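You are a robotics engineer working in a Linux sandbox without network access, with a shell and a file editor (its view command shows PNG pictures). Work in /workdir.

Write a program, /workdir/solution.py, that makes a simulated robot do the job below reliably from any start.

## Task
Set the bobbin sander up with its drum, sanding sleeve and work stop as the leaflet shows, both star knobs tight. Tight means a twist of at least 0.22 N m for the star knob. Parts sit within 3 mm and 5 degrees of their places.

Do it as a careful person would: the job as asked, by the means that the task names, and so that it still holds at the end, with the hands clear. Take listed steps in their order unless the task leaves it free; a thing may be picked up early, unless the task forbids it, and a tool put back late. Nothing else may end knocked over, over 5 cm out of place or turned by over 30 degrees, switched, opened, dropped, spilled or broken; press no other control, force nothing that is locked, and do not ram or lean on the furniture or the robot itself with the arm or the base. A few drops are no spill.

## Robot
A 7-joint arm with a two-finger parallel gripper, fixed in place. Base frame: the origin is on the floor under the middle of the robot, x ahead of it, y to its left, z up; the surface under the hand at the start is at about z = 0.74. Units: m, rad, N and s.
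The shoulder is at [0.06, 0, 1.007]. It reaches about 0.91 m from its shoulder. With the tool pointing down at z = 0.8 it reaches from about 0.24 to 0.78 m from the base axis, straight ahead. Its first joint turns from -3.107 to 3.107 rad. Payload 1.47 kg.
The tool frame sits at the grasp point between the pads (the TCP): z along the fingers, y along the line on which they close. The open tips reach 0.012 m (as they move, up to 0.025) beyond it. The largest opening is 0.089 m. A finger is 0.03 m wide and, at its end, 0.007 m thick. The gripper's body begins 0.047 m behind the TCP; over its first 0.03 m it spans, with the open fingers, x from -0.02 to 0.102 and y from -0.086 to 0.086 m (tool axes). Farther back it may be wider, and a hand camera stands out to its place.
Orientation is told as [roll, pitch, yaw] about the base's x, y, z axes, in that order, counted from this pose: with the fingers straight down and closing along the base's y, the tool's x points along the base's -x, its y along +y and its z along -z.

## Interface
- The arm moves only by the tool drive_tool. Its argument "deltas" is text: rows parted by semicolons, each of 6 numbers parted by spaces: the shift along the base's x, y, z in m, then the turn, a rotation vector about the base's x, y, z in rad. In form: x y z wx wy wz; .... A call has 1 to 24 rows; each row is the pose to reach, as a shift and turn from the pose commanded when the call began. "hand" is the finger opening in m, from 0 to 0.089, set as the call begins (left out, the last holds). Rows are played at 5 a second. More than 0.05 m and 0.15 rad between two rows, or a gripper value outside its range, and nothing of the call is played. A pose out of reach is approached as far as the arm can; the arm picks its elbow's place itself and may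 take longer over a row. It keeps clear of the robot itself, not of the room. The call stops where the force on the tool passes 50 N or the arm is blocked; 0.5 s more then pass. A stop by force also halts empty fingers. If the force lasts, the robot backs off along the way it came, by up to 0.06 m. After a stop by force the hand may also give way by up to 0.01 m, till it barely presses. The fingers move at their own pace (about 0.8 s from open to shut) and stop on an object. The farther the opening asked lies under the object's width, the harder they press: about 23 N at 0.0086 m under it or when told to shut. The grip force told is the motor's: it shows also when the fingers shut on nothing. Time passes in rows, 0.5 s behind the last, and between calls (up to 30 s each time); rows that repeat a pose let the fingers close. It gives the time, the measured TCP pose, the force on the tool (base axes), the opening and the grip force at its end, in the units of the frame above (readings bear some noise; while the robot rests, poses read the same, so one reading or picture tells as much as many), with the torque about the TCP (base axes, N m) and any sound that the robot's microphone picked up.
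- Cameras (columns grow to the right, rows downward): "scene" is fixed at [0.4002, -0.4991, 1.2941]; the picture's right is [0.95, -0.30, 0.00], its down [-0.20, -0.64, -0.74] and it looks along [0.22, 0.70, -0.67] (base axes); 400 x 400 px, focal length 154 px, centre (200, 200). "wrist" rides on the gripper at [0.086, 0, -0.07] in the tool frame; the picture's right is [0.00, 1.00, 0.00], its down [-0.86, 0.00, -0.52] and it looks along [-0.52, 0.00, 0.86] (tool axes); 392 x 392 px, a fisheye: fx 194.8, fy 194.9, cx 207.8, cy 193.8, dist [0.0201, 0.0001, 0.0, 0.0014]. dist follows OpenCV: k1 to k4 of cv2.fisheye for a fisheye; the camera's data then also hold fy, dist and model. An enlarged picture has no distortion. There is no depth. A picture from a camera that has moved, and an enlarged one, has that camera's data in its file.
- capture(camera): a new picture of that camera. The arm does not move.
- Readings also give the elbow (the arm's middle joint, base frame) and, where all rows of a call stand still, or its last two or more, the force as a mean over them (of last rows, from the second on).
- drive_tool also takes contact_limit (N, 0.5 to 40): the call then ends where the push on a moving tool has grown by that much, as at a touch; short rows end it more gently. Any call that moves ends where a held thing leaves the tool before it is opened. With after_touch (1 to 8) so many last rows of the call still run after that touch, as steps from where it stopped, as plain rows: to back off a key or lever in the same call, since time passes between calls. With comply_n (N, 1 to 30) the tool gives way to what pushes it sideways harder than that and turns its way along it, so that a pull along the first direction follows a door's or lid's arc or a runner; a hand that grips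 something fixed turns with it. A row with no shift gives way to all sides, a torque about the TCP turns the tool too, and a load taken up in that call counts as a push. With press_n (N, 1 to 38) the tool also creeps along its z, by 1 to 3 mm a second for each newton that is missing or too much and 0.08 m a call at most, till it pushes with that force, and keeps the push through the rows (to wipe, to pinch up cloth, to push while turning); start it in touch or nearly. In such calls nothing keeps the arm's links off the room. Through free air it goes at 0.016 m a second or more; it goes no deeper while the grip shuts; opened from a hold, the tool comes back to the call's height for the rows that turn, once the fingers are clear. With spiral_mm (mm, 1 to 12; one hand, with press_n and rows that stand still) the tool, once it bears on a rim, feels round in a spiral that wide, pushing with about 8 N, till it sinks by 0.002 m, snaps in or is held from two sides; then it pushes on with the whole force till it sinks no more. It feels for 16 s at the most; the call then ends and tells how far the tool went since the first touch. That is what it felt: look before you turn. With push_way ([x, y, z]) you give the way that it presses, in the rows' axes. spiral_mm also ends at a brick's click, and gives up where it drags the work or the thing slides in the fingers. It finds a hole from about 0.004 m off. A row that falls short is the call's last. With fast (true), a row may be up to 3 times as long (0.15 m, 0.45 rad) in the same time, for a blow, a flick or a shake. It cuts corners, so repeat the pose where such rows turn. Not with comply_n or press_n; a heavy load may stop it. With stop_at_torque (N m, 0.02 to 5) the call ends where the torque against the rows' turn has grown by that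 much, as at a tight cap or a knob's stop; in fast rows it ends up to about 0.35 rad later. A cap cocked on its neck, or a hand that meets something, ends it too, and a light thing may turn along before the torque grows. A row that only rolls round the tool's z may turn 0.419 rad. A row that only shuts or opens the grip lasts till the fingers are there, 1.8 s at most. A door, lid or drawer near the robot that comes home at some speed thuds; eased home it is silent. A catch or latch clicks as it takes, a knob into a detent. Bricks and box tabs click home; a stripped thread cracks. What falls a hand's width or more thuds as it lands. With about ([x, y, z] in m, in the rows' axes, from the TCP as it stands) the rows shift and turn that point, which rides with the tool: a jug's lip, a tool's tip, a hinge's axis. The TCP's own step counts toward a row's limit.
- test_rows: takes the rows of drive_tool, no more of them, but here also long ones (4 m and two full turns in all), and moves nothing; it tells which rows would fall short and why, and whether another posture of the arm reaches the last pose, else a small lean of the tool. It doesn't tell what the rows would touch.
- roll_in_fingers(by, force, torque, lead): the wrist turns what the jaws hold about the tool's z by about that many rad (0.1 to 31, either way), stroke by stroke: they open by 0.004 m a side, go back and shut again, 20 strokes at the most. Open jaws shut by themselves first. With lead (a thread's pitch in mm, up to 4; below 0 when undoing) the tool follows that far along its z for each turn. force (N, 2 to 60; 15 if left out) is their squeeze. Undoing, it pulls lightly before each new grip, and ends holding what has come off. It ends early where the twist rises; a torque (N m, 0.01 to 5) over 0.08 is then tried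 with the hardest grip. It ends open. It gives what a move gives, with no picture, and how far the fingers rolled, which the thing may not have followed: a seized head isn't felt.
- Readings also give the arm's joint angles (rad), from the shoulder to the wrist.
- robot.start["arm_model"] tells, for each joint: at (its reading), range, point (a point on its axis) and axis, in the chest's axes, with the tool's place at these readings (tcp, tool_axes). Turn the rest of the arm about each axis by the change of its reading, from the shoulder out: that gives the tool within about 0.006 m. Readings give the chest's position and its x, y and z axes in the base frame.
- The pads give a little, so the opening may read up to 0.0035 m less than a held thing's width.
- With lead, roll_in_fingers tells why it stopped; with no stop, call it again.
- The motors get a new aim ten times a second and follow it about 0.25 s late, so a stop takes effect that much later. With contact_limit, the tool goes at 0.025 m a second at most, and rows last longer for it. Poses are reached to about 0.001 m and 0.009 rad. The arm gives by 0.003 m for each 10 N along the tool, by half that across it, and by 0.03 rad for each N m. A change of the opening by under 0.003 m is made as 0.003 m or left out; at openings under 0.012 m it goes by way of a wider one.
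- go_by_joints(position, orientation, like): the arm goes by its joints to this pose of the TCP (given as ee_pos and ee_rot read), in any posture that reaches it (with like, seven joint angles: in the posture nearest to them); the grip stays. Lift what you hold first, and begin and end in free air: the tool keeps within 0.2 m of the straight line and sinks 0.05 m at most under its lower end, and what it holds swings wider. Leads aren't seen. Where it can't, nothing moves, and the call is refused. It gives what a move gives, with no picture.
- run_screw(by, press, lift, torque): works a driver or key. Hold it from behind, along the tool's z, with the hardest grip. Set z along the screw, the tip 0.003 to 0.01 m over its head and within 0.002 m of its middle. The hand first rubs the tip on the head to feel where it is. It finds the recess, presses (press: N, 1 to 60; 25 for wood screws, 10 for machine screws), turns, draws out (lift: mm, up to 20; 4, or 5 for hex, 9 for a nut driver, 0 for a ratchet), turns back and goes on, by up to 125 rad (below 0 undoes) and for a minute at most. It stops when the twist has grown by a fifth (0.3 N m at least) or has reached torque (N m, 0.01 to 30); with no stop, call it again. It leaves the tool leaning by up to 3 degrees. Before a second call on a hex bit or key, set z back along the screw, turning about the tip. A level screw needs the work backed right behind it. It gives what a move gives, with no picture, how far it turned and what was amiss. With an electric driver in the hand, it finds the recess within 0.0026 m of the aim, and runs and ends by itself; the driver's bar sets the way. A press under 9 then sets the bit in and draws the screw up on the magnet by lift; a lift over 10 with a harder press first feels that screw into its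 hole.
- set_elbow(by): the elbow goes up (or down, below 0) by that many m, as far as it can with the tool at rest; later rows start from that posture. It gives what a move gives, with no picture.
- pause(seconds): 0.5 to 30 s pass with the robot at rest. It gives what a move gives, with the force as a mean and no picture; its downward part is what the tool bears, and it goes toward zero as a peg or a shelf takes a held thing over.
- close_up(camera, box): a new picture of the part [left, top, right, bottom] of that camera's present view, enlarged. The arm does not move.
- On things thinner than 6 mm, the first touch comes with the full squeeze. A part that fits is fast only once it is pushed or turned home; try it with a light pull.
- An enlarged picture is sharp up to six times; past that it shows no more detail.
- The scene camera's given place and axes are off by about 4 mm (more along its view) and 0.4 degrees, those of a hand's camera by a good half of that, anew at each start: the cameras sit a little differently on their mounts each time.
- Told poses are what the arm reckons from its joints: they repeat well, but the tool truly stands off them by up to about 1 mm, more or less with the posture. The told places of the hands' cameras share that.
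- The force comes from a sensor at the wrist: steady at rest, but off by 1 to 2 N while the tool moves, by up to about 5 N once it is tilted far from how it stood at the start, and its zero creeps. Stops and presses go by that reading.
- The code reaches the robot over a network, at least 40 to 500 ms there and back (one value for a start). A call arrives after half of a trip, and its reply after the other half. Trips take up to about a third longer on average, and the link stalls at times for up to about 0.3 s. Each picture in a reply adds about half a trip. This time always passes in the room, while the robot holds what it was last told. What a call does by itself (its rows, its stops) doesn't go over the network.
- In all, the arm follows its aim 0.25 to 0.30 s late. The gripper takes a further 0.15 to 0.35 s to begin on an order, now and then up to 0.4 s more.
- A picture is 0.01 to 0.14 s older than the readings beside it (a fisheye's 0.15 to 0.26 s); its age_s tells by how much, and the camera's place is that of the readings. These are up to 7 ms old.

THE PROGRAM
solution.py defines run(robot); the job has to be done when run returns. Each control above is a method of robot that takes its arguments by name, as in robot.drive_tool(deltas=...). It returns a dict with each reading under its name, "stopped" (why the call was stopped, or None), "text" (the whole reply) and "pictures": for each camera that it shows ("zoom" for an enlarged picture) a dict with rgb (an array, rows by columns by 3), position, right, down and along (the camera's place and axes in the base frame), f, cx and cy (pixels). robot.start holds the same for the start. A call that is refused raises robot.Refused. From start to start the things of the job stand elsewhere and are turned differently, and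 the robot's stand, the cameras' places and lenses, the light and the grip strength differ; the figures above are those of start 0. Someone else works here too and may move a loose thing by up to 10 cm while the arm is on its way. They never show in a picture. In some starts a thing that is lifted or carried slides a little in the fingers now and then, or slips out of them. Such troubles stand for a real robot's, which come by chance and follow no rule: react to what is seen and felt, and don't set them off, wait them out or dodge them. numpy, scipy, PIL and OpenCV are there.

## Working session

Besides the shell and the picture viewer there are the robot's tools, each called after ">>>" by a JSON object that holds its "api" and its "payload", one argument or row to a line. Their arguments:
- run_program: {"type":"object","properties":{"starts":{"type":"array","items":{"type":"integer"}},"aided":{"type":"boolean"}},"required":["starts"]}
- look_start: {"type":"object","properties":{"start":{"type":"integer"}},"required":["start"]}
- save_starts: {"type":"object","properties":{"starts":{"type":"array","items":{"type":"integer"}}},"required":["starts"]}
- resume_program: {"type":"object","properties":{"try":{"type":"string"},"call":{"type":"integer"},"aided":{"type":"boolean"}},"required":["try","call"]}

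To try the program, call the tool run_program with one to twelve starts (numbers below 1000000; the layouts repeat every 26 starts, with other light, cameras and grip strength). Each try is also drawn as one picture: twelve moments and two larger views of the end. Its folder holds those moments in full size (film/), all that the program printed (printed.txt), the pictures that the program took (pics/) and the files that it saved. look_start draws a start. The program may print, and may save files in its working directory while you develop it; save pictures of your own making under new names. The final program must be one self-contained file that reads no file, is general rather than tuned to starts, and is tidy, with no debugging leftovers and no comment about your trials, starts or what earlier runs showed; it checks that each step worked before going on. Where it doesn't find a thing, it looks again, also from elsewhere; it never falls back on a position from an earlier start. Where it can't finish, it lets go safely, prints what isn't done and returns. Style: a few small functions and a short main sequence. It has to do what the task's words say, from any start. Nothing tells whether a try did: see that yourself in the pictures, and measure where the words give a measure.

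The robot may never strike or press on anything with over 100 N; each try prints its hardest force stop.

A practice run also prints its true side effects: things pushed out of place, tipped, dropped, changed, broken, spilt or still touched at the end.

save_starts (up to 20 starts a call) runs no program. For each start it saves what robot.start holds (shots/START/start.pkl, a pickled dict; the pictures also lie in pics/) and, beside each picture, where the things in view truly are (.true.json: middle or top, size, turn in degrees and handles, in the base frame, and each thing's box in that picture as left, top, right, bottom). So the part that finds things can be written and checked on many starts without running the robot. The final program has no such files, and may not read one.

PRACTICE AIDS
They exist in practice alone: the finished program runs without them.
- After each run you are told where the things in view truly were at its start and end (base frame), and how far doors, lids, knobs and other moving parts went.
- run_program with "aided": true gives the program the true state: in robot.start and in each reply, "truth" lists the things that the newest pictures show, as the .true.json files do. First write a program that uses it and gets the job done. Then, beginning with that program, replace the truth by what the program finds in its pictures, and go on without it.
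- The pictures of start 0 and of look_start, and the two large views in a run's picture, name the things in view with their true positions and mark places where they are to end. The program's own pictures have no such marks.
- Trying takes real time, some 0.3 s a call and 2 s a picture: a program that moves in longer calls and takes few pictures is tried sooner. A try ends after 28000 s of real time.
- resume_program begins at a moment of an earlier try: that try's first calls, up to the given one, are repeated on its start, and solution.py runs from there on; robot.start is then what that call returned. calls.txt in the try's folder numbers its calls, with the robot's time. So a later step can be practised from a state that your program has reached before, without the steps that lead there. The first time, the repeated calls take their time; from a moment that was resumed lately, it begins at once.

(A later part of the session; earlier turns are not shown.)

>>> {"api": "run_program", "payload": {
  "starts": [43,44,49,50,0,1,2,3],
  "aided": true
}}

```text
start 43: the program ran to its end; ended at 3575 s after 1798 calls; force stops 0; side effects: none; picture: runs/062_start43/film.png
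truly, at the start (base frame, m): drum washer middle [0.138, 0.524, 0.765], turned -38.0 degrees; throat ring middle [0.232, 0.574, 0.766], turned -38.0 degrees; rubber drum middle [0.353, 0.276, 0.785], turned -24.0 degrees; sanding sleeve middle [0.721, 0.181, 0.785], turned 134.0 degrees; drum washer middle [0.207, 0.47, 0.765], turned -38.0 degrees; work stop middle [0.531, 0.097, 0.751], turned 64.0 degrees; star knob middle [0.62, 0.313, 0.753], turned 165.0 degrees; star knob middle [0.43, 0.161, 0.753], turned -48.0 degrees; parts board middle [0.206, 0.54, 0.753], turned -38.0 degrees
truly, at the end (base frame, m): drum washer middle [0.456, 0.47, 0.849], turned -35.0 degrees; throat ring middle [0.456, 0.47, 0.762], turned -39.0 degrees; sanding sleeve middle [0.456, 0.47, 0.801], turned 159.0 degrees; work stop middle [0.442, 0.474, 0.89], turned 123.0 degrees; star knob middle [0.43, 0.161, 0.753], turned -48.0 degrees; leaflet middle [0.605, 0.725, 0.873], turned -46.0 degrees; parts board middle [0.207, 0.54, 0.753], turned -38.0 degrees
Trying again, as the lower washer was let go in practice.
Trying again, as the throat ring was let go in practice.
Trying again, as the rubber drum was let go in practice.
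Trying again, as the upper washer was let go in practice.
Trying again, as the washer is not seen clearly.
Trying again, as the spindle's star knob was let go in practice.
Trying again, as the work stop was let go in practice.
Trying again, as no work stop is seen.
Trying again, as no work stop is seen.
Trying again, as no work stop is seen.
Trying again, as no work stop is seen.
Trying again, as no work stop is seen.
Trying again, as no work stop is seen.
Trying again, as no work stop is seen.
Trying again, as no work stop is seen.
Trying again, as no work stop is seen.
Trying again, as no work stop is seen.
Trying again, as no work stop is seen.
Trying again, as no work stop is seen.
Trying again, as no work stop is seen.
Trying again, as no work stop is seen.
Trying again, as no work stop is seen.
Trying again, as no work stop is seen.
Trying again, as no work stop is seen.
Trying again, as the work stop is not seen clearly.
Trying again, as the work stop is not seen clearly.
Stopped, as the work stop could not be fitted. Not done: work stop, stud's star knob

start 44: the program ran to its end; ended at 2218 s after 960 calls; force stops 0; side effects: none; picture: runs/062_start44/film.png
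truly, at the start (base frame, m): drum washer middle [0.539, 0.366, 0.765], turned -75.0 degrees; throat ring middle [0.644, 0.348, 0.766], turned -75.0 degrees; rubber drum middle [0.46, -0.069, 0.785], turned 154.0 degrees; sanding sleeve middle [0.58, -0.348, 0.785], turned 8.0 degrees; drum washer middle [0.561, 0.28, 0.765], turned -75.0 degrees; work stop middle [0.687, -0.275, 0.751], turned -91.0 degrees; star knob middle [0.542, -0.161, 0.753], turned 17.0 degrees; star knob middle [0.614, -0.184, 0.753], turned -30.0 degrees
truly, at the end (base frame, m): throat ring middle [0.605, 0.06, 0.762], turned -126.0 degrees; sanding sleeve middle [0.605, 0.061, 0.801], turned 37.0 degrees; drum washer middle [0.605, 0.061, 0.849], turned 165.0 degrees; work stop middle [0.606, 0.161, 0.777], turned -90.0 degrees; star knob middle [0.567, 0.16, 0.801], turned -45.0 degrees; star knob middle [0.605, 0.06, 0.865], turned -29.0 degrees; parts board middle [0.603, 0.337, 0.753], turned -75.0 degrees; leaflet middle [0.85, 0.099, 0.873], turned -99.0 degrees
Trying again, as the lower washer was let go in practice.
Trying again, as the throat ring was let go in practice.
Trying again, as the rubber drum was let go in practice.
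Trying again, as the sanding sleeve was let go in practice.
Trying again, as the upper washer was let go in practice.
Trying again, as the spindle's star knob was let go in practice.
Trying again, as the star knob had to be drawn clear.
Trying again, as the star knob had to be drawn clear.
Trying again, as the stud's star knob needs another hold.
Trying again, as the stud's star knob needs another hold.
Trying again, as the stud's star knob was let go in practice.
Trying again, as the stud's star knob needs another hold.
The sander is set up.

start 49: the program ran to its end; ended at 1745 s after 766 calls; force stops 0; side effects: none; picture: runs/062_start49/film.png
truly, at the start (base frame, m): drum washer middle [0.437, 0.356, 0.765], turned -93.0 degrees; throat ring middle [0.532, 0.307, 0.766], turned -93.0 degrees; rubber drum middle [0.424, -0.128, 0.785], turned -177.0 degrees; sanding sleeve middle [0.769, -0.312, 0.785], turned -119.0 degrees; drum washer middle [0.433, 0.268, 0.765], turned -93.0 degrees; work stop middle [0.722, -0.23, 0.751], turned 93.0 degrees; star knob middle [0.541, -0.281, 0.753], turned 15.0 degrees; star knob middle [0.591, -0.118, 0.753], turned 160.0 degrees; parts board middle [0.489, 0.309, 0.753], turned -93.0 degrees
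truly, at the end (base frame, m): drum washer middle [0.605, 0.06, 0.849], turned -97.0 degrees; throat ring middle [0.605, 0.06, 0.762], turned -8.0 degrees; sanding sleeve middle [0.605, 0.06, 0.801], turned -102.0 degrees; work stop middle [0.605, 0.16, 0.777], turned 90.0 degrees; star knob middle [0.567, 0.16, 0.801], turned 133.0 degrees; star knob middle [0.605, 0.06, 0.865], turned -151.0 degrees; parts board middle [0.489, 0.309, 0.753], turned -93.0 degrees; leaflet middle [0.828, 0.112, 0.873], turned -95.0 degrees
Trying again, as the lower washer was let go in practice.
Trying again, as the throat ring was let go in practice.
Trying again, as the rubber drum was let go in practice.
Trying again, as the sanding sleeve slipped out of the fingers.
Trying again, as the upper washer was let go in practice.
Trying again, as the work stop slipped out of the fingers.
Trying again, as the stud's star knob was let go in practice.
Trying again, as the stud's star knob needs another hold.
Trying again, as the stud's star knob needs another hold.
The sander is set up.

start 50: the program ran to its end; ended at 1797 s after 861 calls; force stops 0; side effects: none; picture: runs/062_start50/film.png
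truly, at the start (base frame, m): drum washer middle [0.503, 0.572, 0.765], turned -117.0 degrees; throat ring middle [0.57, 0.49, 0.766], turned -117.0 degrees; rubber drum middle [0.723, -0.108, 0.785], turned 111.0 degrees; sanding sleeve middle [0.473, -0.001, 0.785], turned 54.0 degrees; drum washer middle [0.463, 0.494, 0.765], turned -117.0 degrees; work stop middle [0.363, 0.179, 0.751], turned 15.0 degrees; star knob middle [0.602, -0.121, 0.753], turned 152.0 degrees; star knob middle [0.354, -0.011, 0.753], turned 40.0 degrees
truly, at the end (base frame, m): throat ring middle [0.555, 0.21, 0.762], turned 128.0 degrees; sanding sleeve middle [0.555, 0.21, 0.801], turned 76.0 degrees; drum washer middle [0.555, 0.21, 0.849], turned 165.0 degrees; work stop middle [0.555, 0.311, 0.777], turned -90.0 degrees; star knob middle [0.555, 0.21, 0.865], turned 110.0 degrees; star knob middle [0.517, 0.31, 0.801], turned -147.0 degrees; parts board middle [0.532, 0.509, 0.753], turned -117.0 degrees; leaflet middle [0.803, 0.198, 0.873], turned -80.0 degrees
Trying again, as the lower washer was let go in practice.
Trying again, as the throat ring was let go in practice.
Trying again, as the sanding sleeve was let go in practice.
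Trying again, as the upper washer was let go in practice.
Trying again, as the star knob is not seen between the fingers.
Trying again, as the spindle's star knob needs another hold.
Trying again, as the spindle's star knob was let go in practice.
Trying again, as the work stop was let go in practice.
Trying again, as the work stop does not go on.
The sander is set up.

start 0: the program ran to its end; ended at 1415 s after 608 calls; force stops 0; side effects: none; picture: runs/062_start0/film.png
truly, at the start (base frame, m): drum washer middle [0.473, 0.403, 0.765], turned -76.0 degrees; throat ring middle [0.578, 0.384, 0.766], turned -76.0 degrees; rubber drum middle [0.727, -0.179, 0.785], turned 9.0 degrees; sanding sleeve middle [0.584, -0.315, 0.785], turned -165.0 degrees; drum washer middle [0.495, 0.317, 0.765], turned -76.0 degrees; work stop middle [0.4, -0.166, 0.751], turned -55.0 degrees; star knob middle [0.384, -0.321, 0.753], turned -101.0 degrees; star knob middle [0.514, -0.067, 0.753], turned 74.0 degrees
truly, at the end (base frame, m): throat ring middle [0.555, 0.11, 0.762], turned -148.0 degrees; sanding sleeve middle [0.555, 0.11, 0.801], turned -113.0 degrees; drum washer middle [0.555, 0.11, 0.849], turned -82.0 degrees; work stop middle [0.555, 0.211, 0.777], turned -90.0 degrees; star knob middle [0.517, 0.21, 0.801], turned -47.0 degrees; star knob middle [0.555, 0.11, 0.865], turned 56.0 degrees; parts board middle [0.537, 0.373, 0.753], turned -76.0 degrees; leaflet middle [0.781, 0.144, 0.873], turned -94.0 degrees
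Trying again, as the lower washer was let go in practice.
Trying again, as the throat ring was let go in practice.
Trying again, as the rubber drum was let go in practice.
Trying again, as the sanding sleeve was let go in practice.
Trying again, as the upper washer was let go in practice.
Trying again, as the spindle's star knob was let go in practice.
The sander is set up.

start 1: the program ran to its end; ended at 1153 s after 681 calls; force stops 0; side effects: none; picture: runs/062_start1/film.png
truly, at the start (base frame, m): drum washer middle [0.192, 0.592, 0.765], turned -35.0 degrees; throat ring middle [0.284, 0.647, 0.766], turned -35.0 degrees; rubber drum middle [0.709, 0.283, 0.785], turned -36.0 degrees; sanding sleeve middle [0.769, 0.203, 0.785], turned 159.0 degrees; drum washer middle [0.265, 0.542, 0.765], turned -35.0 degrees; work stop middle [0.766, 0.398, 0.751], turned -126.0 degrees; star knob middle [0.659, 0.096, 0.753], turned 6.0 degrees; star knob middle [0.634, 0.173, 0.753], turned 115.0 degrees; parts board middle [0.259, 0.612, 0.753], turned -35.0 degrees
truly, at the end (base frame, m): drum washer middle [0.192, 0.592, 0.765], turned -35.0 degrees; throat ring middle [0.491, 0.435, 0.762], turned -79.0 degrees; rubber drum middle [0.582, 0.573, 0.763], turned -56.0 degrees; sanding sleeve middle [0.769, 0.203, 0.785], turned 159.0 degrees; work stop middle [0.766, 0.398, 0.751], turned -126.0 degrees; star knob middle [0.659, 0.096, 0.753], turned 6.0 degrees; star knob middle [0.634, 0.173, 0.753], turned 115.0 degrees; leaflet middle [0.649, 0.721, 0.873], turned -47.0 degrees; parts board middle [0.259, 0.612, 0.753], turned -35.0 degrees
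Trying again, as the lower washer was let go in practice.
Trying again, as the arm stopped on its way: it fell short.
Trying again, as the arm stopped on its way: it fell short.
Trying again, as the arm stopped on its way: it fell short.
Trying again, as the arm stopped on its way: it fell short.
Trying again, as the arm stopped on its way: it fell short.
Trying again, as the arm stopped on its way: it fell short.
Trying again, as the arm stopped on its way: it fell short.
Trying again, as the arm stopped on its way: it fell short.
Trying again, as the arm stopped on its way: it fell short.
Trying again, as the rubber drum was let go in practice.
Trying again, as the rubber drum had to be drawn clear.
Trying again, as the rubber drum had to be drawn clear.
Trying again, as the rubber drum had to be drawn clear.
Trying again, as the rubber drum had to be drawn clear.
Trying again, as the rubber drum had to be drawn clear.
Trying again, as the rubber drum had to be drawn clear.
Trying again, as the rubber drum had to be drawn clear.
Trying again, as the rubber drum had to be drawn clear.
Trying again, as the rubber drum had to be drawn clear.
Trying again, as the rubber drum had to be drawn clear.
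Trying again, as the rubber drum had to be drawn clear.
Trying again, as the rubber drum had to be drawn clear.
Trying again, as the rubber drum had to be drawn clear.
Trying again, as the rubber drum had to be drawn clear.
Trying again, as the rubber drum had to be drawn clear.
Trying again, as the rubber drum had to be drawn clear.
Trying again, as the rubber drum had to be drawn clear.
Trying again, as the rubber drum had to be drawn clear.
Trying again, as the rubber drum had to be drawn clear.
Stopped, as the rubber drum could not be fitted. Not done: rubber drum, sanding sleeve, upper washer, spindle's star knob, work stop, stud's star knob

start 2: the program ran to its end; ended at 5931 s after 3890 calls; force stops 0; side effects: none; picture: runs/062_start2/film.png
truly, at the start (base frame, m): drum washer middle [0.482, 0.308, 0.765], turned -84.0 degrees; throat ring middle [0.583, 0.273, 0.766], turned -84.0 degrees; rubber drum middle [0.492, -0.353, 0.785], turned -114.0 degrees; sanding sleeve middle [0.58, -0.323, 0.785], turned 146.0 degrees; drum washer middle [0.49, 0.22, 0.765], turned -84.0 degrees; work stop middle [0.558, -0.21, 0.751], turned -61.0 degrees; star knob middle [0.698, -0.247, 0.753], turned 90.0 degrees; star knob middle [0.4, -0.198, 0.753], turned 94.0 degrees; parts board middle [0.54, 0.269, 0.753], turned -84.0 degrees
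truly, at the end (base frame, m): drum washer middle [0.606, 0.01, 0.753], turned -105.0 degrees; throat ring middle [0.616, 0.01, 0.77], turned -90.0 degrees; rubber drum middle [0.428, -0.338, 0.785], turned 5.0 degrees; sanding sleeve middle [0.58, -0.323, 0.785], turned 146.0 degrees; drum washer middle [0.467, 0.07, 0.743], turned -90.0 degrees; work stop middle [0.558, -0.21, 0.751], turned -61.0 degrees; star knob middle [0.698, -0.247, 0.753], turned 90.0 degrees; star knob middle [0.4, -0.198, 0.753], turned 94.0 degrees
Trying again, as the lower washer was let go in practice.
Trying again, as the throat ring was let go in practice.
Trying again, as the rubber drum was let go in practice.
Trying again, as the rubber drum does not go on.
Trying again, as the rubber drum does not go on.
Trying again, as the rubber drum does not go on.
Trying again, as the rubber drum does not go on.
Trying again, as the rubber drum does not go on.
Trying again, as the rubber drum does not go on.
Trying again, as the rubber drum does not go on.
Trying again, as the rubber drum does not go on.
Trying again, as the rubber drum does not go on.
Trying again, as the rubber drum does not go on.
Trying again, as the rubber drum does not go on.
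Trying again, as the rubber drum does not go on.
Trying again, as the rubber drum does not go on.
Trying again, as the rubber drum does not go on.
Trying again, as the rubber drum does not go on.
Trying again, as the rubber drum does not go on.
Trying again, as the rubber drum does not go on.
Trying again, as the rubber drum does not go on.
Trying again, as the rubber drum does not go on.
Stopped, as the rubber drum could not be fitted. Not done: rubber drum, sanding sleeve, upper washer, spindle's star knob, work stop, stud's star knob

start 3: the program ran to its end; ended at 1620 s after 762 calls; force stops 0; side effects: none; picture: runs/062_start3/film.png
truly, at the start (base frame, m): drum washer middle [0.416, 0.299, 0.765], turned -72.0 degrees; throat ring middle [0.522, 0.287, 0.766], turned -72.0 degrees; rubber drum middle [0.76, -0.233, 0.785], turned -102.0 degrees; sanding sleeve middle [0.351, -0.28, 0.785], turned -73.0 degrees; drum washer middle [0.442, 0.216, 0.765], turned -72.0 degrees; work stop middle [0.604, -0.212, 0.751], turned 120.0 degrees; star knob middle [0.606, -0.333, 0.753], turned 123.0 degrees; star knob middle [0.495, -0.307, 0.753], turned -20.0 degrees; parts board middle [0.481, 0.274, 0.753], turned -72.0 degrees
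truly, at the end (base frame, m): throat ring middle [0.604, 0.01, 0.762], turned -82.0 degrees; sanding sleeve middle [0.605, 0.01, 0.801], turned -29.0 degrees; drum washer middle [0.605, 0.01, 0.849], turned -136.0 degrees; work stop middle [0.605, 0.11, 0.777], turned -90.0 degrees; star knob middle [0.605, 0.01, 0.865], turned 166.0 degrees; star knob middle [0.567, 0.11, 0.801], turned -168.0 degrees; parts board middle [0.481, 0.274, 0.753], turned -72.0 degrees; leaflet middle [0.853, 0.109, 0.873], turned -73.0 degrees
Trying again, as the lower washer was let go in practice.
Trying again, as the rubber drum was let go in practice.
Trying again, as the sanding sleeve was let go in practice.
Trying again, as the washer is not seen between the fingers.
Trying again, as the upper washer was let go in practice.
Trying again, as the spindle's star knob was let go in practice.
Trying again, as the work stop was let go in practice.
Trying again, as the star knob had to be drawn clear.
Trying again, as the stud's star knob was let go in practice.
Trying again, as the stud's star knob needs another hold.
Trying again, as the stud's star knob needs another hold.
The sander is set up.
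```

```bash
cd /workdir; grep -n "hold \|TROUBLE\|DROP\|close \|between\|unseen\|NOTE\|STEP\|check\|tilted\|colour\|left \|lowered\|fall" runs/062_start2/log.txt | cut -c1-210 | sed -n 1,95p
```

```text
56:STEP lower washer
57:    hold washer 0.0 [0.4816 0.4742 0.7845 0.0494 0.7    0.    ] (0.068,) 0.372
67:    close washer @40 [0.4909 0.2194 0.765 ] q=0.85 tilt=[0. 0.] | true [0.49, 0.22, 0.765] tilt 0 yaw -84.0 err=[ 0.9 -0.6  0. ]
68:    hold washer 0.0 [0.4802 0.4706 0.7841 0.0531 0.6999 0.0002] (0.068,) 0.373
75:    between washer @46 [0.4914 0.2194 0.765 ] q=0.85 tilt=[0. 0.] | true [0.49, 0.22, 0.765] tilt 0 yaw -84.0 err=[ 1.4 -0.6  0. ]
80:    DROP lower washer at [0.4685 0.0688 0.794 ] of 10 17
82:TROUBLE the lower washer was let go in practice
87:    NOTE drum washer [0.467, 0.07, 0.743] tilt 0
88:    NOTE drum washer [0.467, 0.07, 0.743] tilt 0
95:    check washer @61 [0.6065 0.0095 0.7522] q=0.17 tilt=[0. 0.] off=[ 0.4 -0.8 -0.6] rot=[-0.  0. -0.] | true [0.467, 0.07, 0.743] tilt 0 yaw -90.0 err=[139.5 -60.5   9.2]
96:    colour 0.09
108:    check washer @67 [0.6064 0.0105 0.7517] q=0.19 tilt=[0. 0.] off=[ 0.3  0.5 -1.4] rot=[-0.  0. -0.] | true [0.467, 0.07, 0.743] tilt 0 yaw -90.0 err=[139.4 -59.5   8.7]
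109:    colour 0.1
112:    hold washer 3.0 [0.521  0.6325 0.785  0.0657 0.6999 0.0001] (0.068,) 0.334
128:    close washer @74 [0.4823 0.3076 0.765 ] q=0.84 tilt=[0. 0.] | true [0.482, 0.308, 0.765] tilt 0 yaw -84.0 err=[ 0.3 -0.4  0. ]
129:    hold washer 0.0 [0.5192 0.6291 0.7841 0.0691 0.6998 0.0001] (0.068,) 0.335
135:    between washer @79 [0.4827 0.3075 0.765 ] q=0.90 tilt=[0. 0.] | true [0.482, 0.308, 0.765] tilt 0 yaw -84.0 err=[ 0.7 -0.5  0. ]
147:    left 0.2 try 0 [-0.4, 0.0, -1.4]
150:    lowered washer @90 [0.6064 0.0092 0.7723] q=0.00 tilt=[ 0.2 -0.2] | true [0.606, 0.01, 0.772] tilt 1 yaw -105.0 err=[ 0.4 -0.8  0.3]
160:    check washer @99 [0.604  0.0105 0.7494] q=0.60 tilt=[-0.1 -0. ] off=[-1.9  0.3 -3.4] rot=[ 0.  -0.1 -0. ] | true [0.605, 0.01, 0.753] tilt 0 yaw -106.0 err=[-1.   0.5 -3.6]
161:    colour 1.0
163:STEP throat ring
164:    hold throat ring 0.0 [ 0.5832  0.5454  0.7927 -0.0219  0.8    -0.0002] (0.034,) 0.283
177:    close throat ring @105 [0.5833 0.2729 0.766 ] q=0.96 tilt=[ 0. -0.] | true [0.583, 0.273, 0.766] tilt 0 yaw -84.0 err=[ 0.3 -0.1  0. ]
178:    hold throat ring 0.0 [ 0.583   0.5445  0.7929 -0.0212  0.7999 -0.0004] (0.034,) 0.283
184:    between throat ring @110 [0.5833 0.2728 0.766 ] q=0.90 tilt=[ 0. -0.] | true [0.583, 0.273, 0.766] tilt 0 yaw -84.0 err=[ 0.3 -0.2  0. ]
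190:    DROP throat ring at [0.6062 0.0106 0.8905] of 18 20
192:TROUBLE the throat ring was let go in practice
197:    NOTE drum washer [0.605, 0.01, 0.753] tilt 0
198:    NOTE throat ring [0.618, 0.011, 0.77] tilt 0
199:    NOTE drum washer [0.605, 0.01, 0.753] tilt 0
200:    NOTE throat ring [0.618, 0.011, 0.77] tilt 0
209:    check throat ring @128 [0.6051 0.01   0.761 ] q=0.41 tilt=[-0.1  0. ] off=[-0.8 -0.2 -0.7] rot=[-0.  -0.1  0. ] | true [0.618, 0.011, 0.77] tilt 0 yaw -90.0 err=[-12.9  -1.   -9. ]
210:    colour 0.64
211:    tilted [ 0.0007 -0.0001  0.0048] [-1.312   0.0843] 0.4021698832511902
221:    check throat ring @137 [0.6053 0.0098 0.7613] q=0.41 tilt=[-0.1 -0. ] off=[-0.7 -0.2 -0.5] rot=[ 0.  -0.1  0. ] | true [0.618, 0.011, 0.77] tilt 0 yaw -90.0 err=[-12.7  -1.2  -8.7]
222:    colour 0.64
223:    tilted [ 0.0006 -0.0003  0.0046] [-1.1292 -0.4168] 0.4007549285888672
225:STEP rubber drum
226:    hold rubber drum 0.0 [ 0.5586 -0.6835  0.8239  0.1599  0.      0.0001] (0.07,) 0.162
248:    unseen rubber drum @144 [ 0.4918 -0.3527  0.785 ] q=0.03 tilt=[-0.  0.] | true [0.385, -0.336, 0.764] tilt 90 yaw -99.0 err=[106.8 -16.7  21. ]
258:    hold rubber drum 2.1 [ 0.4347 -0.8617  0.7685 -2.4282 -0.6708  0.    ] (0.07,) 0.378
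270:    close rubber drum @153 [ 0.3851 -0.3368  0.7649] q=1.00 tilt=[-56.6   8.7] | true [0.385, -0.336, 0.764] tilt 90 yaw -99.0 err=[ 0.1 -0.8  0.9]
271:    hold rubber drum 2.1 [ 0.4349 -0.8625  0.7703 -2.4309 -0.6504  0.    ] (0.07,) 0.378
279:    between rubber drum @160 [ 0.3858 -0.3363  0.7647] q=0.79 tilt=[-56.6   9. ] | true [0.385, -0.336, 0.764] tilt 90 yaw -99.0 err=[ 0.8 -0.3  0.7]
285:    DROP rubber drum at [ 0.5511 -0.1007  0.835 ] of 31 44
287:TROUBLE the rubber drum was let go in practice
292:    NOTE rubber drum [0.539, -0.094, 0.811] tilt 0
293:    NOTE rubber drum [0.539, -0.094, 0.811] tilt 0
299:    check rubber drum @175 [0.6083 0.0103 0.8022] q=0.18 tilt=[-0.3 -0. ] off=[2.6 0.  1.2] rot=[ 0.  -0.3  0. ] | true [0.539, -0.094, 0.811] tilt 0 yaw 41.0 err=[ 69.3 104.3  -8.8]
300:    colour 0.21
315:    check rubber drum @182 [0.6085 0.0107 0.8037] q=0.22 tilt=[-0.3 -0.1] off=[2.6 1.1 2.7] rot=[ 0.1 -0.3  0. ] | true [0.539, -0.094, 0.811] tilt 0 yaw 41.0 err=[ 69.5 104.7  -7.3]
316:    colour 0.15
322:    hold rubber drum 0.0 [ 0.4887 -0.1945  0.8498  0.02    0.0001 -0.    ] (0.07,) 0.226
337:    close rubber drum @188 [ 0.5399 -0.0942  0.811 ] q=0.94 tilt=[-0.  -0.1] | true [0.539, -0.094, 0.811] tilt 0 yaw 41.0 err=[ 0.9 -0.2  0. ]
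338:    hold rubber drum 0.0 [ 0.489  -0.1939  0.85    0.0194  0.0004 -0.0021] (0.07,) 0.226
345:    between rubber drum @194 [ 0.54   -0.0945  0.8111] q=0.92 tilt=[-0.1 -0.1] | true [0.539, -0.094, 0.811] tilt 0 yaw 41.0 err=[ 1.  -0.5  0.1]
363:    left 12.5 try 0 [-0.1, 0.5, -2.1]
365:    left 12.3 try 0 [-0.8, 0.5, -0.4]
368:    left 12.3 try 1 [-1.4, -0.1, -0.7]
371:    left 12.2 try 2 [1.4, -1.9, -2.1]
374:    left 12.2 try 3 [1.0, -3.0, -1.9]
377:    left 12.2 try 4 [2.0, -1.9, -2.1]
380:    left 12.1 try 5 [2.0, -2.9, -2.5]
383:    left 12.3 try 6 [2.3, -1.7, -2.3]
386:    left 12.4 try 7 [-0.5, -2.2, -1.1]
389:    left 12.4 try 8 [0.2, -0.9, -0.1]
392:    left 12.7 try 9 [0.1, -2.8, -2.3]
395:    left 13.1 try 10 [0.6, -0.8, -2.9]
398:    left 16.7 try 11 [1.8, -1.2, -2.1]
401:    left 16.9 try 12 [1.2, -0.4, -3.1]
404:    left 12.6 try 13 [2.1, 1.5, -1.6]
406:    left 12.6 try 0 [2.8, 2.8, -2.5]
409:    left 12.4 try 1 [0.5, 2.8, -2.0]
412:    left 12.4 try 2 [2.4, 3.4, -3.0]
415:    left 12.4 try 3 [1.9, 2.7, -3.3]
418:    left 12.4 try 4 [1.2, 1.8, -3.3]
421:    left 12.4 try 5 [0.3, 0.4, -2.5]
424:    left 12.5 try 6 [1.2, 2.5, -2.6]
427:    left 13.1 try 7 [-1.1, 3.1, -2.3]
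430:    left 12.2 try 8 [-1.3, 3.6, -1.9]
433:    left 12.1 try 9 [-0.1, 0.9, -2.7]
436:    left 13.3 try 10 [2.4, -0.6, -3.3]
439:    left 14.3 try 11 [1.1, -0.5, -3.1]
442:    left 13.7 try 12 [3.1, 0.8, -4.6]
445:    left 15.8 try 13 [0.3, 0.5, -2.6]
448:    left 17.7 try 14 [-0.3, 2.6, -2.2]
451:    left 18.0 try 15 [-0.9, 1.8, -2.8]
475:    left 37.6 try 0 [1.0, 0.5, -2.9]
477:    left 36.3 try 0 [1.0, 0.5, -3.2]
480:    left 36.7 try 1 [0.5, 0.3, -2.5]
483:    left 36.2 try 2 [5.1, 0.5, -4.8]
486:    left 36.7 try 3 [0.6, 0.0, -2.8]
489:    left 34.8 try 4 [2.3, 0.7, -2.1]
492:    left 34.9 try 5 [0.2, 0.7, -2.7]
```

```bash
cd /workdir; grep -n "hold \|TROUBLE\|DROP\|close \|between\|unseen\|STEP\|check\|drag\|fall" runs/062_start1/log.txt | cut -c1-190 | sed -n 1,75p
```

```text
64:STEP lower washer
65:    hold washer 0.0 [ 0.5774  1.212   0.7804  0.0097  0.7    -0.    ] (0.068,) 0.278
74:    close washer @43 [0.2646 0.5421 0.765 ] q=0.84 tilt=[-0.  0.] | true [0.265, 0.542, 0.765] tilt 0 yaw -35.0 err=[-0.4  0.1  0. ]
75:    hold washer 0.0 [0.5761 1.2098 0.7841 0.012  0.6999 0.0001] (0.068,) 0.28
82:    between washer @49 [0.2649 0.5422 0.765 ] q=0.77 tilt=[-0. -0.] | true [0.265, 0.542, 0.765] tilt 0 yaw -35.0 err=[-0.1  0.2  0. ]
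87:    DROP lower washer at [0.4395 0.4044 0.8901] of 14 17
89:TROUBLE the lower washer was let go in practice
101:    check washer @63 [0.4917 0.4347 0.7537] q=0.19 tilt=[0. 0.] off=[ 0.2 -0.4  0.6] rot=[-0.  0. -0.] | true [0.416, 0.408, 0.769] tilt 0 yaw -109.0 err=[ 75.7  26.7 -15.3]
115:    check washer @68 [0.4918 0.4353 0.7519] q=0.16 tilt=[-0.  0.] off=[ 0.6  0.1 -1.3] rot=[-0. -0.  0.] | true [0.416, 0.408, 0.769] tilt 0 yaw -109.0 err=[ 75.8  27.3 -17.1]
120:    hold washer 3.0 [0.5385 0.8545 0.7941 0.0182 0.7008 0.0001] (0.068,) 0.319
132:    unseen washer @73 [0.415  0.4078 0.769 ] q=0.86 tilt=[-0. -0.] | true [0.416, 0.408, 0.769] tilt 0 yaw -109.0 err=[-1.  -0.2  0. ]
133:    hold washer 3.0 [0.5384 0.8544 0.7941 0.0185 0.7008 0.0003] (0.068,) 0.32
139:    between washer @78 [0.4152 0.4082 0.769 ] q=0.72 tilt=[-0.1 -0. ] | true [0.416, 0.408, 0.769] tilt 0 yaw -109.0 err=[-0.8  0.2  0. ]
162:    check washer @96 [0.4897 0.4338 0.749 ] q=0.67 tilt=[-0. -0.] off=[-1.7 -0.1 -4. ] rot=[ 0.  -0.1 -0. ] | true [0.492, 0.435, 0.753] tilt 0 yaw -139.0 err=[-2.3 -1.2 -4. ]
165:STEP throat ring
166:    hold throat ring 0.0 [0.6778 1.1837 0.7921 0.0381 0.7999 0.    ] (0.034,) 0.191
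174:    close throat ring @101 [0.2831 0.6471 0.766 ] q=0.97 tilt=[-0. -0.] | true [0.284, 0.647, 0.766] tilt 0 yaw -35.0 err=[-0.9  0.1  0. ]
175:    hold throat ring 0.0 [0.6781 1.1836 0.7929 0.0387 0.8004 0.0007] (0.034,) 0.19
182:    between throat ring @107 [0.2834 0.6469 0.766 ] q=0.94 tilt=[-0.  0.] | true [0.284, 0.647, 0.766] tilt 0 yaw -35.0 err=[-0.6 -0.1  0. ]
224:TROUBLE the arm stopped on its way: it fell short
236:TROUBLE the arm stopped on its way: it fell short
247:TROUBLE the arm stopped on its way: it fell short
259:TROUBLE the arm stopped on its way: it fell short
270:TROUBLE the arm stopped on its way: it fell short
281:TROUBLE the arm stopped on its way: it fell short
292:TROUBLE the arm stopped on its way: it fell short
303:TROUBLE the arm stopped on its way: it fell short
314:TROUBLE the arm stopped on its way: it fell short
329:    check throat ring @197 [0.491  0.435  0.7622] q=0.90 tilt=[ 0. -0.] off=[-0.2 -0.   0.3] rot=[ 0.  0. -0.] | true [0.491, 0.435, 0.762] tilt 0 yaw -79.0 err=[-0.  -0.   0.2]
342:    check throat ring @207 [0.491  0.4348 0.7622] q=0.89 tilt=[ 0. -0.] off=[-0.2 -0.1  0.2] rot=[ 0.  0. -0.] | true [0.491, 0.435, 0.762] tilt 0 yaw -79.0 err=[ 0.  -0.2  0.2]
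346:STEP rubber drum
347:    hold rubber drum 0.0 [ 0.708   0.4113  0.8239 -0.2368  0.0001 -0.0001] (0.07,) 0.014
359:    close rubber drum @211 [0.7089 0.2827 0.785 ] q=0.97 tilt=[ 0.  -0.1] | true [0.709, 0.283, 0.785] tilt 0 yaw -36.0 err=[-0.1 -0.3  0. ]
360:    hold rubber drum 0.0 [ 0.7078  0.4108  0.8239 -0.4108 -0.0005 -0.0011] (0.07,) 0.014
367:    between rubber drum @217 [0.7087 0.2827 0.785 ] q=0.92 tilt=[ 0.  -0.1] | true [0.709, 0.283, 0.785] tilt 0 yaw -36.0 err=[-0.3 -0.3  0. ]
372:    DROP rubber drum at [0.5449 0.409  0.9319] of 13 19
374:TROUBLE the rubber drum was let go in practice
389:    check rubber drum @231 [0.4929 0.4369 0.8011] q=0.20 tilt=[-0.2 -0.2] off=[ 2.5  0.1 -0.1] rot=[-0.  -0.3  0. ] | true [0.565, 0.603, 0.764] tilt 90 yaw -88.0 err=[ -72.1 -166.1   37
398:    check rubber drum @235 [0.4919 0.4379 0.8035] q=0.17 tilt=[-0.1 -0.4] off=[2.6 1.6 2.3] rot=[ 0.2 -0.4  0. ] | true [0.565, 0.603, 0.764] tilt 90 yaw -88.0 err=[ -73.1 -165.1   39.5]
402:    hold rubber drum NONE
412:    close rubber drum @240 [0.5651 0.6028 0.764 ] q=0.87 tilt=[57.3  2.1] | true [0.565, 0.603, 0.764] tilt 90 yaw -88.0 err=[ 0.1 -0.2  0. ]
413:    hold rubber drum NONE
414:    drag [ 0.8042  0.8451  0.8169 -0.0597  0.7     0.    ] [ 0.0078 -0.029   0.    ]
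420:TROUBLE the rubber drum had to be drawn clear
432:    check rubber drum @254 [0.4927 0.4369 0.8013] q=0.20 tilt=[-0.2 -0.2] off=[2.4 0.2 0.3] rot=[-0.  -0.3 -0. ] | true [0.566, 0.594, 0.764] tilt 90 yaw -87.0 err=[ -73.3 -157.1   37.3]
441:    check rubber drum @258 [0.4919 0.438  0.804 ] q=0.19 tilt=[-0.1 -0.4] off=[2.5 1.7 3.1] rot=[ 0.2 -0.4 -0. ] | true [0.566, 0.594, 0.764] tilt 90 yaw -87.0 err=[ -74.1 -156.    40. ]
445:    hold rubber drum NONE
455:    close rubber drum @263 [0.5655 0.5936 0.764 ] q=0.90 tilt=[57.2  2.9] | true [0.566, 0.594, 0.764] tilt 90 yaw -87.0 err=[-0.5 -0.4  0. ]
456:    hold rubber drum NONE
457:    drag [ 0.7978  0.8375  0.8168 -0.0521  0.7     0.    ] [-0.0212  0.0212  0.    ]
463:TROUBLE the rubber drum had to be drawn clear
476:    check rubber drum @278 [0.4925 0.4368 0.8   ] q=0.21 tilt=[-0.2 -0.2] off=[ 2.3  0.2 -1. ] rot=[-0.  -0.3  0. ] | true [0.565, 0.604, 0.764] tilt 90 yaw -88.0 err=[ -72.5 -167.2   36
486:    check rubber drum @282 [0.4921 0.4378 0.8035] q=0.18 tilt=[-0.1 -0.4] off=[2.6 1.5 2.6] rot=[ 0.2 -0.3  0. ] | true [0.565, 0.604, 0.764] tilt 90 yaw -88.0 err=[ -72.9 -166.2   39.5]
490:    hold rubber drum NONE
499:    close rubber drum @286 [0.5642 0.6037 0.764 ] q=0.87 tilt=[57.2  2.6] | true [0.565, 0.604, 0.764] tilt 90 yaw -88.0 err=[-0.8 -0.3  0. ]
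500:    hold rubber drum NONE
501:    drag [ 0.8044  0.8469  0.8168 -0.0615  0.7     0.    ] [ 0.0078 -0.029   0.    ]
507:TROUBLE the rubber drum had to be drawn clear
519:    check rubber drum @300 [0.4926 0.437  0.8015] q=0.20 tilt=[-0.2 -0.2] off=[2.6 0.1 0.5] rot=[-0.  -0.3  0. ] | true [0.566, 0.593, 0.763] tilt 90 yaw -86.0 err=[ -73.4 -156.    38.5]
529:    check rubber drum @305 [0.4921 0.4378 0.8033] q=0.18 tilt=[-0.1 -0.3] off=[2.7 1.3 2.2] rot=[ 0.2 -0.3  0. ] | true [0.566, 0.593, 0.763] tilt 90 yaw -86.0 err=[ -73.9 -155.2   40.3]
533:    hold rubber drum NONE
542:    close rubber drum @310 [0.5655 0.5927 0.764 ] q=0.88 tilt=[57.1  4.4] | true [0.566, 0.593, 0.763] tilt 90 yaw -86.0 err=[-0.5 -0.3  1. ]
543:    hold rubber drum NONE
544:    drag [ 0.7978  0.8374  0.8169 -0.052   0.7     0.    ] [ 0.0212 -0.0212  0.    ]
550:TROUBLE the rubber drum had to be drawn clear
563:    check rubber drum @325 [0.4929 0.4368 0.8013] q=0.20 tilt=[-0.2 -0.2] off=[2.5 0.  0.4] rot=[ 0.  -0.3 -0. ] | true [0.567, 0.6, 0.764] tilt 90 yaw -81.0 err=[ -74.1 -163.2   37.3]
572:    check rubber drum @329 [0.4914 0.4378 0.8026] q=0.18 tilt=[-0.  -0.3] off=[2.1 1.8 1.4] rot=[ 0.2 -0.3 -0. ] | true [0.567, 0.6, 0.764] tilt 90 yaw -81.0 err=[ -75.6 -162.2   38.6]
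576:    hold rubber drum NONE
585:    close rubber drum @334 [0.5665 0.5995 0.764 ] q=0.89 tilt=[56.5  9.3] | true [0.567, 0.6, 0.764] tilt 90 yaw -81.0 err=[-0.5 -0.5  0. ]
586:    hold rubber drum NONE
587:    drag [ 0.8053  0.8446  0.8169 -0.0592  0.7     0.    ] [ 0.015 -0.026  0.   ]
593:TROUBLE the rubber drum had to be drawn clear
606:    check rubber drum @349 [0.4928 0.4367 0.8011] q=0.21 tilt=[-0.2 -0.2] off=[2.6 0.1 0.1] rot=[-0.1 -0.3  0. ] | true [0.569, 0.587, 0.763] tilt 90 yaw -79.0 err=[ -76.2 -150.3   38.1]
625:    check rubber drum @353 [0.4922 0.4379 0.8031] q=0.17 tilt=[-0.1 -0.4] off=[2.5 1.5 2. ] rot=[ 0.2 -0.3  0. ] | true [0.569, 0.587, 0.763] tilt 90 yaw -79.0 err=[ -76.8 -149.1   40.1]
629:    hold rubber drum NONE
```

```bash
cd /workdir; sed -n '140,164p;183,330p' runs/062_start1/log.txt | grep -v "pause\|capture\|close_up\|NOTE" | sed 's/F=.*J=/J=/' | cut -c1-260
```

```text
  #79 drive {'contact_limit': 4, 'n': 1} t=154.9 p=[0.414, 0.4055, 0.7946] r=[0.007, 0.703, -2.267] J=[0.6, 0.4, 0.3, 2.5, 0.2, -0.5, -0.3] 
  #80 drive {'hand': 0.043, 'n': 6} t=157.3 p=[0.4138, 0.4056, 0.7946] r=[0.007, 0.701, -2.265] J=[0.6, 0.4, 0.3, 2.5, 0.2, -0.5, -0.3] mean force: [-0.36, 0.69, -0.63]
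  #81 drive {'n': 3} t=158.6 p=[0.4139, 0.4055, 0.8078] r=[0.007, 0.701, -2.267] J=[0.6, 0.4, 0.3, 2.5, 0.2, -0.5, -0.2] 
  #82 drive {'contact_limit': 10, 'n': 10} t=166.8 p=[0.4894, 0.4341, 0.9156] r=[-0.003, 0.705, -2.705] J=[1.8, 0.5, -1.0, 2.2, 0.4, 0.1, 0.2] 
    held washer @85 [0.4914 0.4356 0.891 ] q=0.84 tilt=[-0.3 -0.6] off=[ 0.2 -0.1  0.9] rot=[ 0.4 -0.3 -0. ] | true [0.492, 0.436, 0.89] tilt 0 yaw -134.0 err=[-0.6 -0.4  1. ]
    line_up 0.54 0.013 [ 0.1679 -0.0637  0.2897]
  #86 drive {'contact_limit': 4, 'n': 12} t=174.4 p=[0.4896, 0.434, 0.7967] r=[0.007, 0.7, -2.7] J=[1.4, 0.7, -0.5, 2.2, 0.4, -0.2, 0.2] 
    left -0.4 try 0 [-1.2, 0.6, -2.0]
    lowered washer @89 [0.4916 0.4352 0.7719] q=0.00 tilt=[-0.2 -0.1] | true [0.492, 0.435, 0.772] tilt 3 yaw -135.0 err=[-0.4  0.2 -0.1]
  #90 drive {'hand': 0.0614, 'n': 6} t=179.5 p=[0.4895, 0.434, 0.7971] r=[0.007, 0.7, -2.7] J=[1.4, 0.7, -0.5, 2.2, 0.4, -0.2, 0.2] mean force: [-0.92, 0.41, -1.32]
  #91 drive {'n': 3} t=181.1 p=[0.4893, 0.4333, 0.8714] r=[0.005, 0.698, -2.7] J=[1.7, 0.5, -0.8, 2.2, 0.4, -0.0, 0.2] 
  #92 drive {'hand': 0.089, 'n': 10} t=183.8 p=[0.492, 0.4351, 0.9322] r=[0.0, 0.0, -2.351] J=[1.2, 0.6, -0.6, 1.4, 0.4, 1.2, -0.2] 
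    check washer @96 [0.4897 0.4338 0.749 ] q=0.67 tilt=[-0. -0.] off=[-1.7 -0.1 -4. ] rot=[ 0.  -0.1 -0. ] | true [0.492, 0.435, 0.753] tilt 0 yaw -139.0 err=[-2.3 -1.2 -4. ]
    colour 1.0
S [0.4911 0.4352 0.766 ] 45.0065701333823 errors [ 0.   1.3  0.9 -0.8  0.2  0.2 -0.1 -0.  -1.7 -1.1  1.6 -0.4 -1.5] board [0.2585 0.6121]
  #108 drive {'contact_limit': 4, 'n': 1} t=207.4 p=[0.3173, 0.6276, 0.7933] r=[0.0, 0.803, -1.92] J=[0.9, 0.8, 0.5, 1.9, 0.6, -0.4, -0.8] 
  #109 drive {'hand': 0.0065, 'n': 6} t=209.7 p=[0.3173, 0.6277, 0.7933] r=[0.001, 0.794, -1.918] J=[0.9, 0.8, 0.5, 1.9, 0.6, -0.4, -0.8] mean force: [0.39, 0.35, -0.3]
  #110 drive {'n': 3} t=211.1 p=[0.3177, 0.6275, 0.8078] r=[0.001, 0.794, -1.918] J=[0.9, 0.7, 0.5, 1.9, 0.7, -0.4, -0.8] 
  #111 drive {'contact_limit': 10, 'n': 20} t=226.1 p=[0.5005, 0.3988, 0.9187] r=[-0.002, 0.808, -2.705] J=[1.0, 0.4, -0.0, 2.0, 1.7, -0.4, -1.3] 
  #112 drive {'contact_limit': 10, 'n': 1} t=227.1 p=[0.5015, 0.3976, 0.9172] r=[0.002, 0.796, -2.711] J=[1.0, 0.4, 0.0, 2.0, 1.8, -0.4, -1.4] 
    held throat ring @116 [0.4919 0.434  0.8908] q=1.00 tilt=[-0.1  0.6] off=[-0.1 -1.1  0.3] rot=[-0.5 -0.1 -0. ] | true [0.492, 0.434, 0.89] tilt 0 yaw -80.0 err=[-0.1 -0.   0.8]
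    line_up 1.69 0.013 [-0.1449  0.2228  0.3827]
  #117 drive {'contact_limit': 4, 'n': 1} t=231.7 p=[0.5009, 0.3984, 0.9056] r=[-0.007, 0.801, -2.709] J=[1.1, 0.4, -0.1, 2.0, 1.7, -0.4, -1.2] 
    held throat ring @120 [0.4906 0.435  0.8791] q=1.00 tilt=[-0.3  0.2] off=[-0.3  0.2  0.3] rot=[-0.1 -0.   0. ] | true [0.491, 0.435, 0.879] tilt 0 yaw -79.0 err=[-0.4  0.   0.1]
    line_up 0.55 0.007 [-0.1723  0.3377  0.2767]
  #121 drive {'contact_limit': 4, 'n': 10} t=238.5 p=[0.5015, 0.3988, 0.8067] r=[-0.023, 0.798, -2.719] J=[0.9, 0.6, 0.1, 2.2, 0.8, -0.6, -0.4] 
    left -0.1 try 0 [-0.8, 0.2, -2.5]
    held throat ring @125 [0.4911 0.4354 0.7806] q=0.83 tilt=[ 0.2 -0.6] off=[-0.1 -0.1 -0.3] rot=[ 0.4 -0.1  0. ] | true [0.492, 0.436, 0.78] tilt 1 yaw -79.0 err=[-0.9 -0.6  0.6]
    line_up 0.77 0.012 [-0.187  -0.4602 -0.0053]
  #126 drive {'contact_limit': 4, 'n': 1} t=242.9 p=[0.5013, 0.3977, 0.807] r=[-0.005, 0.799, -2.707] J=[0.9, 0.6, 0.1, 2.2, 0.9, -0.6, -0.4] 
    held throat ring @130 [0.4904 0.4346 0.7797] q=0.85 tilt=[-0.1 -0.1] off=[-0.1  0.3 -0.1] rot=[ 0.1  0.  -0. ] | true [0.491, 0.435, 0.78] tilt 0 yaw -79.0 err=[-0.6 -0.4 -0.3]
    line_up 0.35 0.003 [-0.5004 -0.2715 -0.0086]
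  #131 drive {'contact_limit': 4, 'n': 2} t=247.8 p=[0.5009, 0.3985, 0.7954] r=[0.002, 0.796, -2.7] J=[0.9, 0.6, 0.1, 2.2, 0.8, -0.6, -0.4] 
    left -0.8 try 0 [-0.4, -0.2, -1.5]
    lowered throat ring @134 [0.4903 0.4348 0.7681] q=0.00 tilt=[-0.1  0.2] | true [0.491, 0.435, 0.768] tilt 0 yaw -79.0 err=[-0.7 -0.2  0.1]
  #135 drive {'hand': 0.0253, 'n': 6} t=252.9 p=[0.5009, 0.3985, 0.7956] r=[0.004, 0.796, -2.7] J=[0.9, 0.6, 0.1, 2.2, 0.9, -0.6, -0.4] mean force: [-0.55, 0.36, -1.48]
  #136 drive {'n': 4} t=255.2 p=[0.5008, 0.3983, 0.9083] r=[-0.002, 0.789, -2.707] J=[1.1, 0.4, -0.1, 2.0, 1.8, -0.4, -1.4] 
  #137 drive {'hand': 0.089, 'n': 14} t=259.2 p=[0.4636, 0.4017, 0.9317] r=[0.001, 0.082, -2.386] J=[0.7, 1.1, 0.7, 0.4, 2.5, -1.6, -2.9] out of reach, approached as far as the arm can: row 12 (row 12: the arm is stretched; short by 0.019 m and 0.035 rad)
TROUBLE the arm stopped on its way: it fell short
  #143 drive {'hand': 0.089, 'n': 12} t=264.9 p=[0.4629, 0.4015, 0.9413] r=[-0.003, 0.091, -2.386] J=[0.6, 1.1, 0.8, 0.5, 2.4, -1.6, -2.9] out of reach, approached as far as the arm can: row 1 (row 1: joint 6 at its end (1 is at the shoulder); short by 0.007 m
  #144 drive {'hand': 0.089, 'n': 5} t=266.0 p=[0.4629, 0.4016, 0.9411] r=[-0.003, 0.091, -2.386] J=[0.7, 1.1, 0.8, 0.4, 2.4, -1.6, -2.9] out of reach, approached as far as the arm can: row 2 (row 2: the arm is stretched; short by 0.014 m and 0.035 rad)
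TROUBLE the arm stopped on its way: it fell short
  #149 drive {'hand': 0.089, 'n': 12} t=270.3 p=[0.4621, 0.401, 0.9506] r=[-0.009, 0.098, -2.386] J=[0.6, 1.1, 0.9, 0.5, 2.4, -1.6, -2.9] out of reach, approached as far as the arm can: row 1 (row 1: joint 6 at its end (1 is at the shoulder); short by 0.006 m 
  #150 drive {'hand': 0.089, 'n': 5} t=271.4 p=[0.4622, 0.4012, 0.9503] r=[-0.009, 0.098, -2.388] J=[0.6, 1.1, 0.9, 0.4, 2.3, -1.6, -2.9] out of reach, approached as far as the arm can: row 2 (row 2: joint 6 at its end (1 is at the shoulder); short by 0.014 m 
TROUBLE the arm stopped on its way: it fell short
  #156 drive {'hand': 0.089, 'n': 12} t=276.9 p=[0.4613, 0.401, 0.9582] r=[-0.014, 0.105, -2.388] J=[0.6, 1.1, 0.9, 0.5, 2.3, -1.6, -2.9] out of reach, approached as far as the arm can: row 1 (row 1: joint 6 at its end (1 is at the shoulder); short by 0.007 m 
  #157 drive {'hand': 0.089, 'n': 5} t=278.1 p=[0.4611, 0.4011, 0.9583] r=[-0.014, 0.105, -2.388] J=[0.6, 1.1, 0.9, 0.5, 2.3, -1.6, -2.9] out of reach, approached as far as the arm can: row 2 (row 2: joint 6 at its end (1 is at the shoulder); short by 0.014 m 
TROUBLE the arm stopped on its way: it fell short
  #162 drive {'hand': 0.089, 'n': 11} t=282.4 p=[0.4609, 0.4015, 0.9681] r=[-0.012, 0.118, -2.388] J=[0.6, 1.1, 1.0, 0.5, 2.3, -1.6, -2.9] out of reach, approached as far as the arm can: row 1 (row 1: joint 6 at its end (1 is at the shoulder); short by 0.006 m
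  #163 drive {'hand': 0.089, 'n': 5} t=283.8 p=[0.4612, 0.402, 0.9692] r=[-0.014, 0.122, -2.388] J=[0.6, 1.1, 1.0, 0.5, 2.2, -1.6, -2.9] out of reach, approached as far as the arm can: row 2 (row 2: joint 6 at its end (1 is at the shoulder); short by 0.015 m a
TROUBLE the arm stopped on its way: it fell short
  #168 drive {'hand': 0.089, 'n': 11} t=288.0 p=[0.46, 0.4014, 0.9745] r=[-0.014, 0.126, -2.386] J=[0.6, 1.1, 1.0, 0.5, 2.2, -1.6, -2.9] out of reach, approached as far as the arm can: row 1 (row 1: joint 6 at its end (1 is at the shoulder); short by 0.009 m a
  #169 drive {'hand': 0.089, 'n': 5} t=289.2 p=[0.4601, 0.4014, 0.9746] r=[-0.014, 0.126, -2.386] J=[0.6, 1.1, 1.0, 0.5, 2.2, -1.6, -2.9] out of reach, approached as far as the arm can: row 2 (row 2: joint 6 at its end (1 is at the shoulder); short by 0.015 m 
TROUBLE the arm stopped on its way: it fell short
  #174 drive {'hand': 0.089, 'n': 11} t=293.3 p=[0.4596, 0.4012, 0.9807] r=[-0.019, 0.133, -2.388] J=[0.6, 1.1, 1.0, 0.5, 2.2, -1.6, -2.9] out of reach, approached as far as the arm can: row 1 (row 1: joint 6 at its end (1 is at the shoulder); short by 0.008 m
  #175 drive {'hand': 0.089, 'n': 5} t=294.4 p=[0.4595, 0.4012, 0.9805] r=[-0.019, 0.133, -2.388] J=[0.6, 1.1, 1.0, 0.5, 2.2, -1.6, -2.9] out of reach, approached as far as the arm can: row 2 (row 2: joint 6 at its end (1 is at the shoulder); short by 0.015 m 
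TROUBLE the arm stopped on its way: it fell short
  #180 drive {'hand': 0.089, 'n': 11} t=298.6 p=[0.4588, 0.4006, 0.987] r=[-0.012, 0.139, -2.386] J=[0.6, 1.1, 1.1, 0.5, 2.2, -1.7, -2.9] out of reach, approached as far as the arm can: row 1 (row 1: joint 6 at its end (1 is at the shoulder); short by 0.007 m 
  #181 drive {'hand': 0.089, 'n': 6} t=299.7 p=[0.4588, 0.4005, 0.9867] r=[-0.012, 0.138, -2.386] J=[0.6, 1.1, 1.1, 0.5, 2.2, -1.7, -2.9] out of reach, approached as far as the arm can: row 2 (row 2: joint 6 at its end (1 is at the shoulder); short by 0.012 m 
TROUBLE the arm stopped on its way: it fell short
  #186 drive {'hand': 0.089, 'n': 11} t=303.8 p=[0.4573, 0.4001, 0.9939] r=[-0.017, 0.145, -2.377] J=[0.6, 1.1, 1.0, 0.4, 2.2, -1.7, -2.9] out of reach, approached as far as the arm can: row 1 (row 1: joint 6 at its end (1 is at the shoulder); short by 0.005 m
  #187 drive {'hand': 0.089, 'n': 6} t=305.0 p=[0.4574, 0.4001, 0.9941] r=[-0.017, 0.145, -2.379] J=[0.6, 1.1, 1.0, 0.4, 2.2, -1.7, -2.9] out of reach, approached as far as the arm can: row 2 (row 2: joint 6 at its end (1 is at the shoulder); short by 0.012 m 
TROUBLE the arm stopped on its way: it fell short
  #192 drive {'hand': 0.089, 'n': 11} t=311.4 p=[0.3765, 0.3194, 1.1006] r=[0.0, 0.698, -2.358] J=[-1.1, 0.4, 2.3, 1.9, 2.4, -0.9, -2.5] 
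  #193 go_by {} t=317.3 p=[0.3551, 0.2981, 1.1002] r=[0.0, 0.351, -2.353] J=[0.8, -0.5, 0.0, 2.2, 0.0, 1.0, -0.0] 
  #194 drive {'hand': 0.089, 'n': 14} t=320.9 p=[0.4918, 0.435, 0.9307] r=[0.0, -0.005, -2.348] J=[0.8, 0.5, 0.0, 1.4, -0.0, 1.2, 0.0] 
    check throat ring @197 [0.491  0.435  0.7622] q=0.90 tilt=[ 0. -0.] off=[-0.2 -0.   0.3] rot=[ 0.  0. -0.] | true [0.491, 0.435, 0.762] tilt 0 yaw -79.0 err=[-0.  -0.   0.2]
    colour 0.94
```

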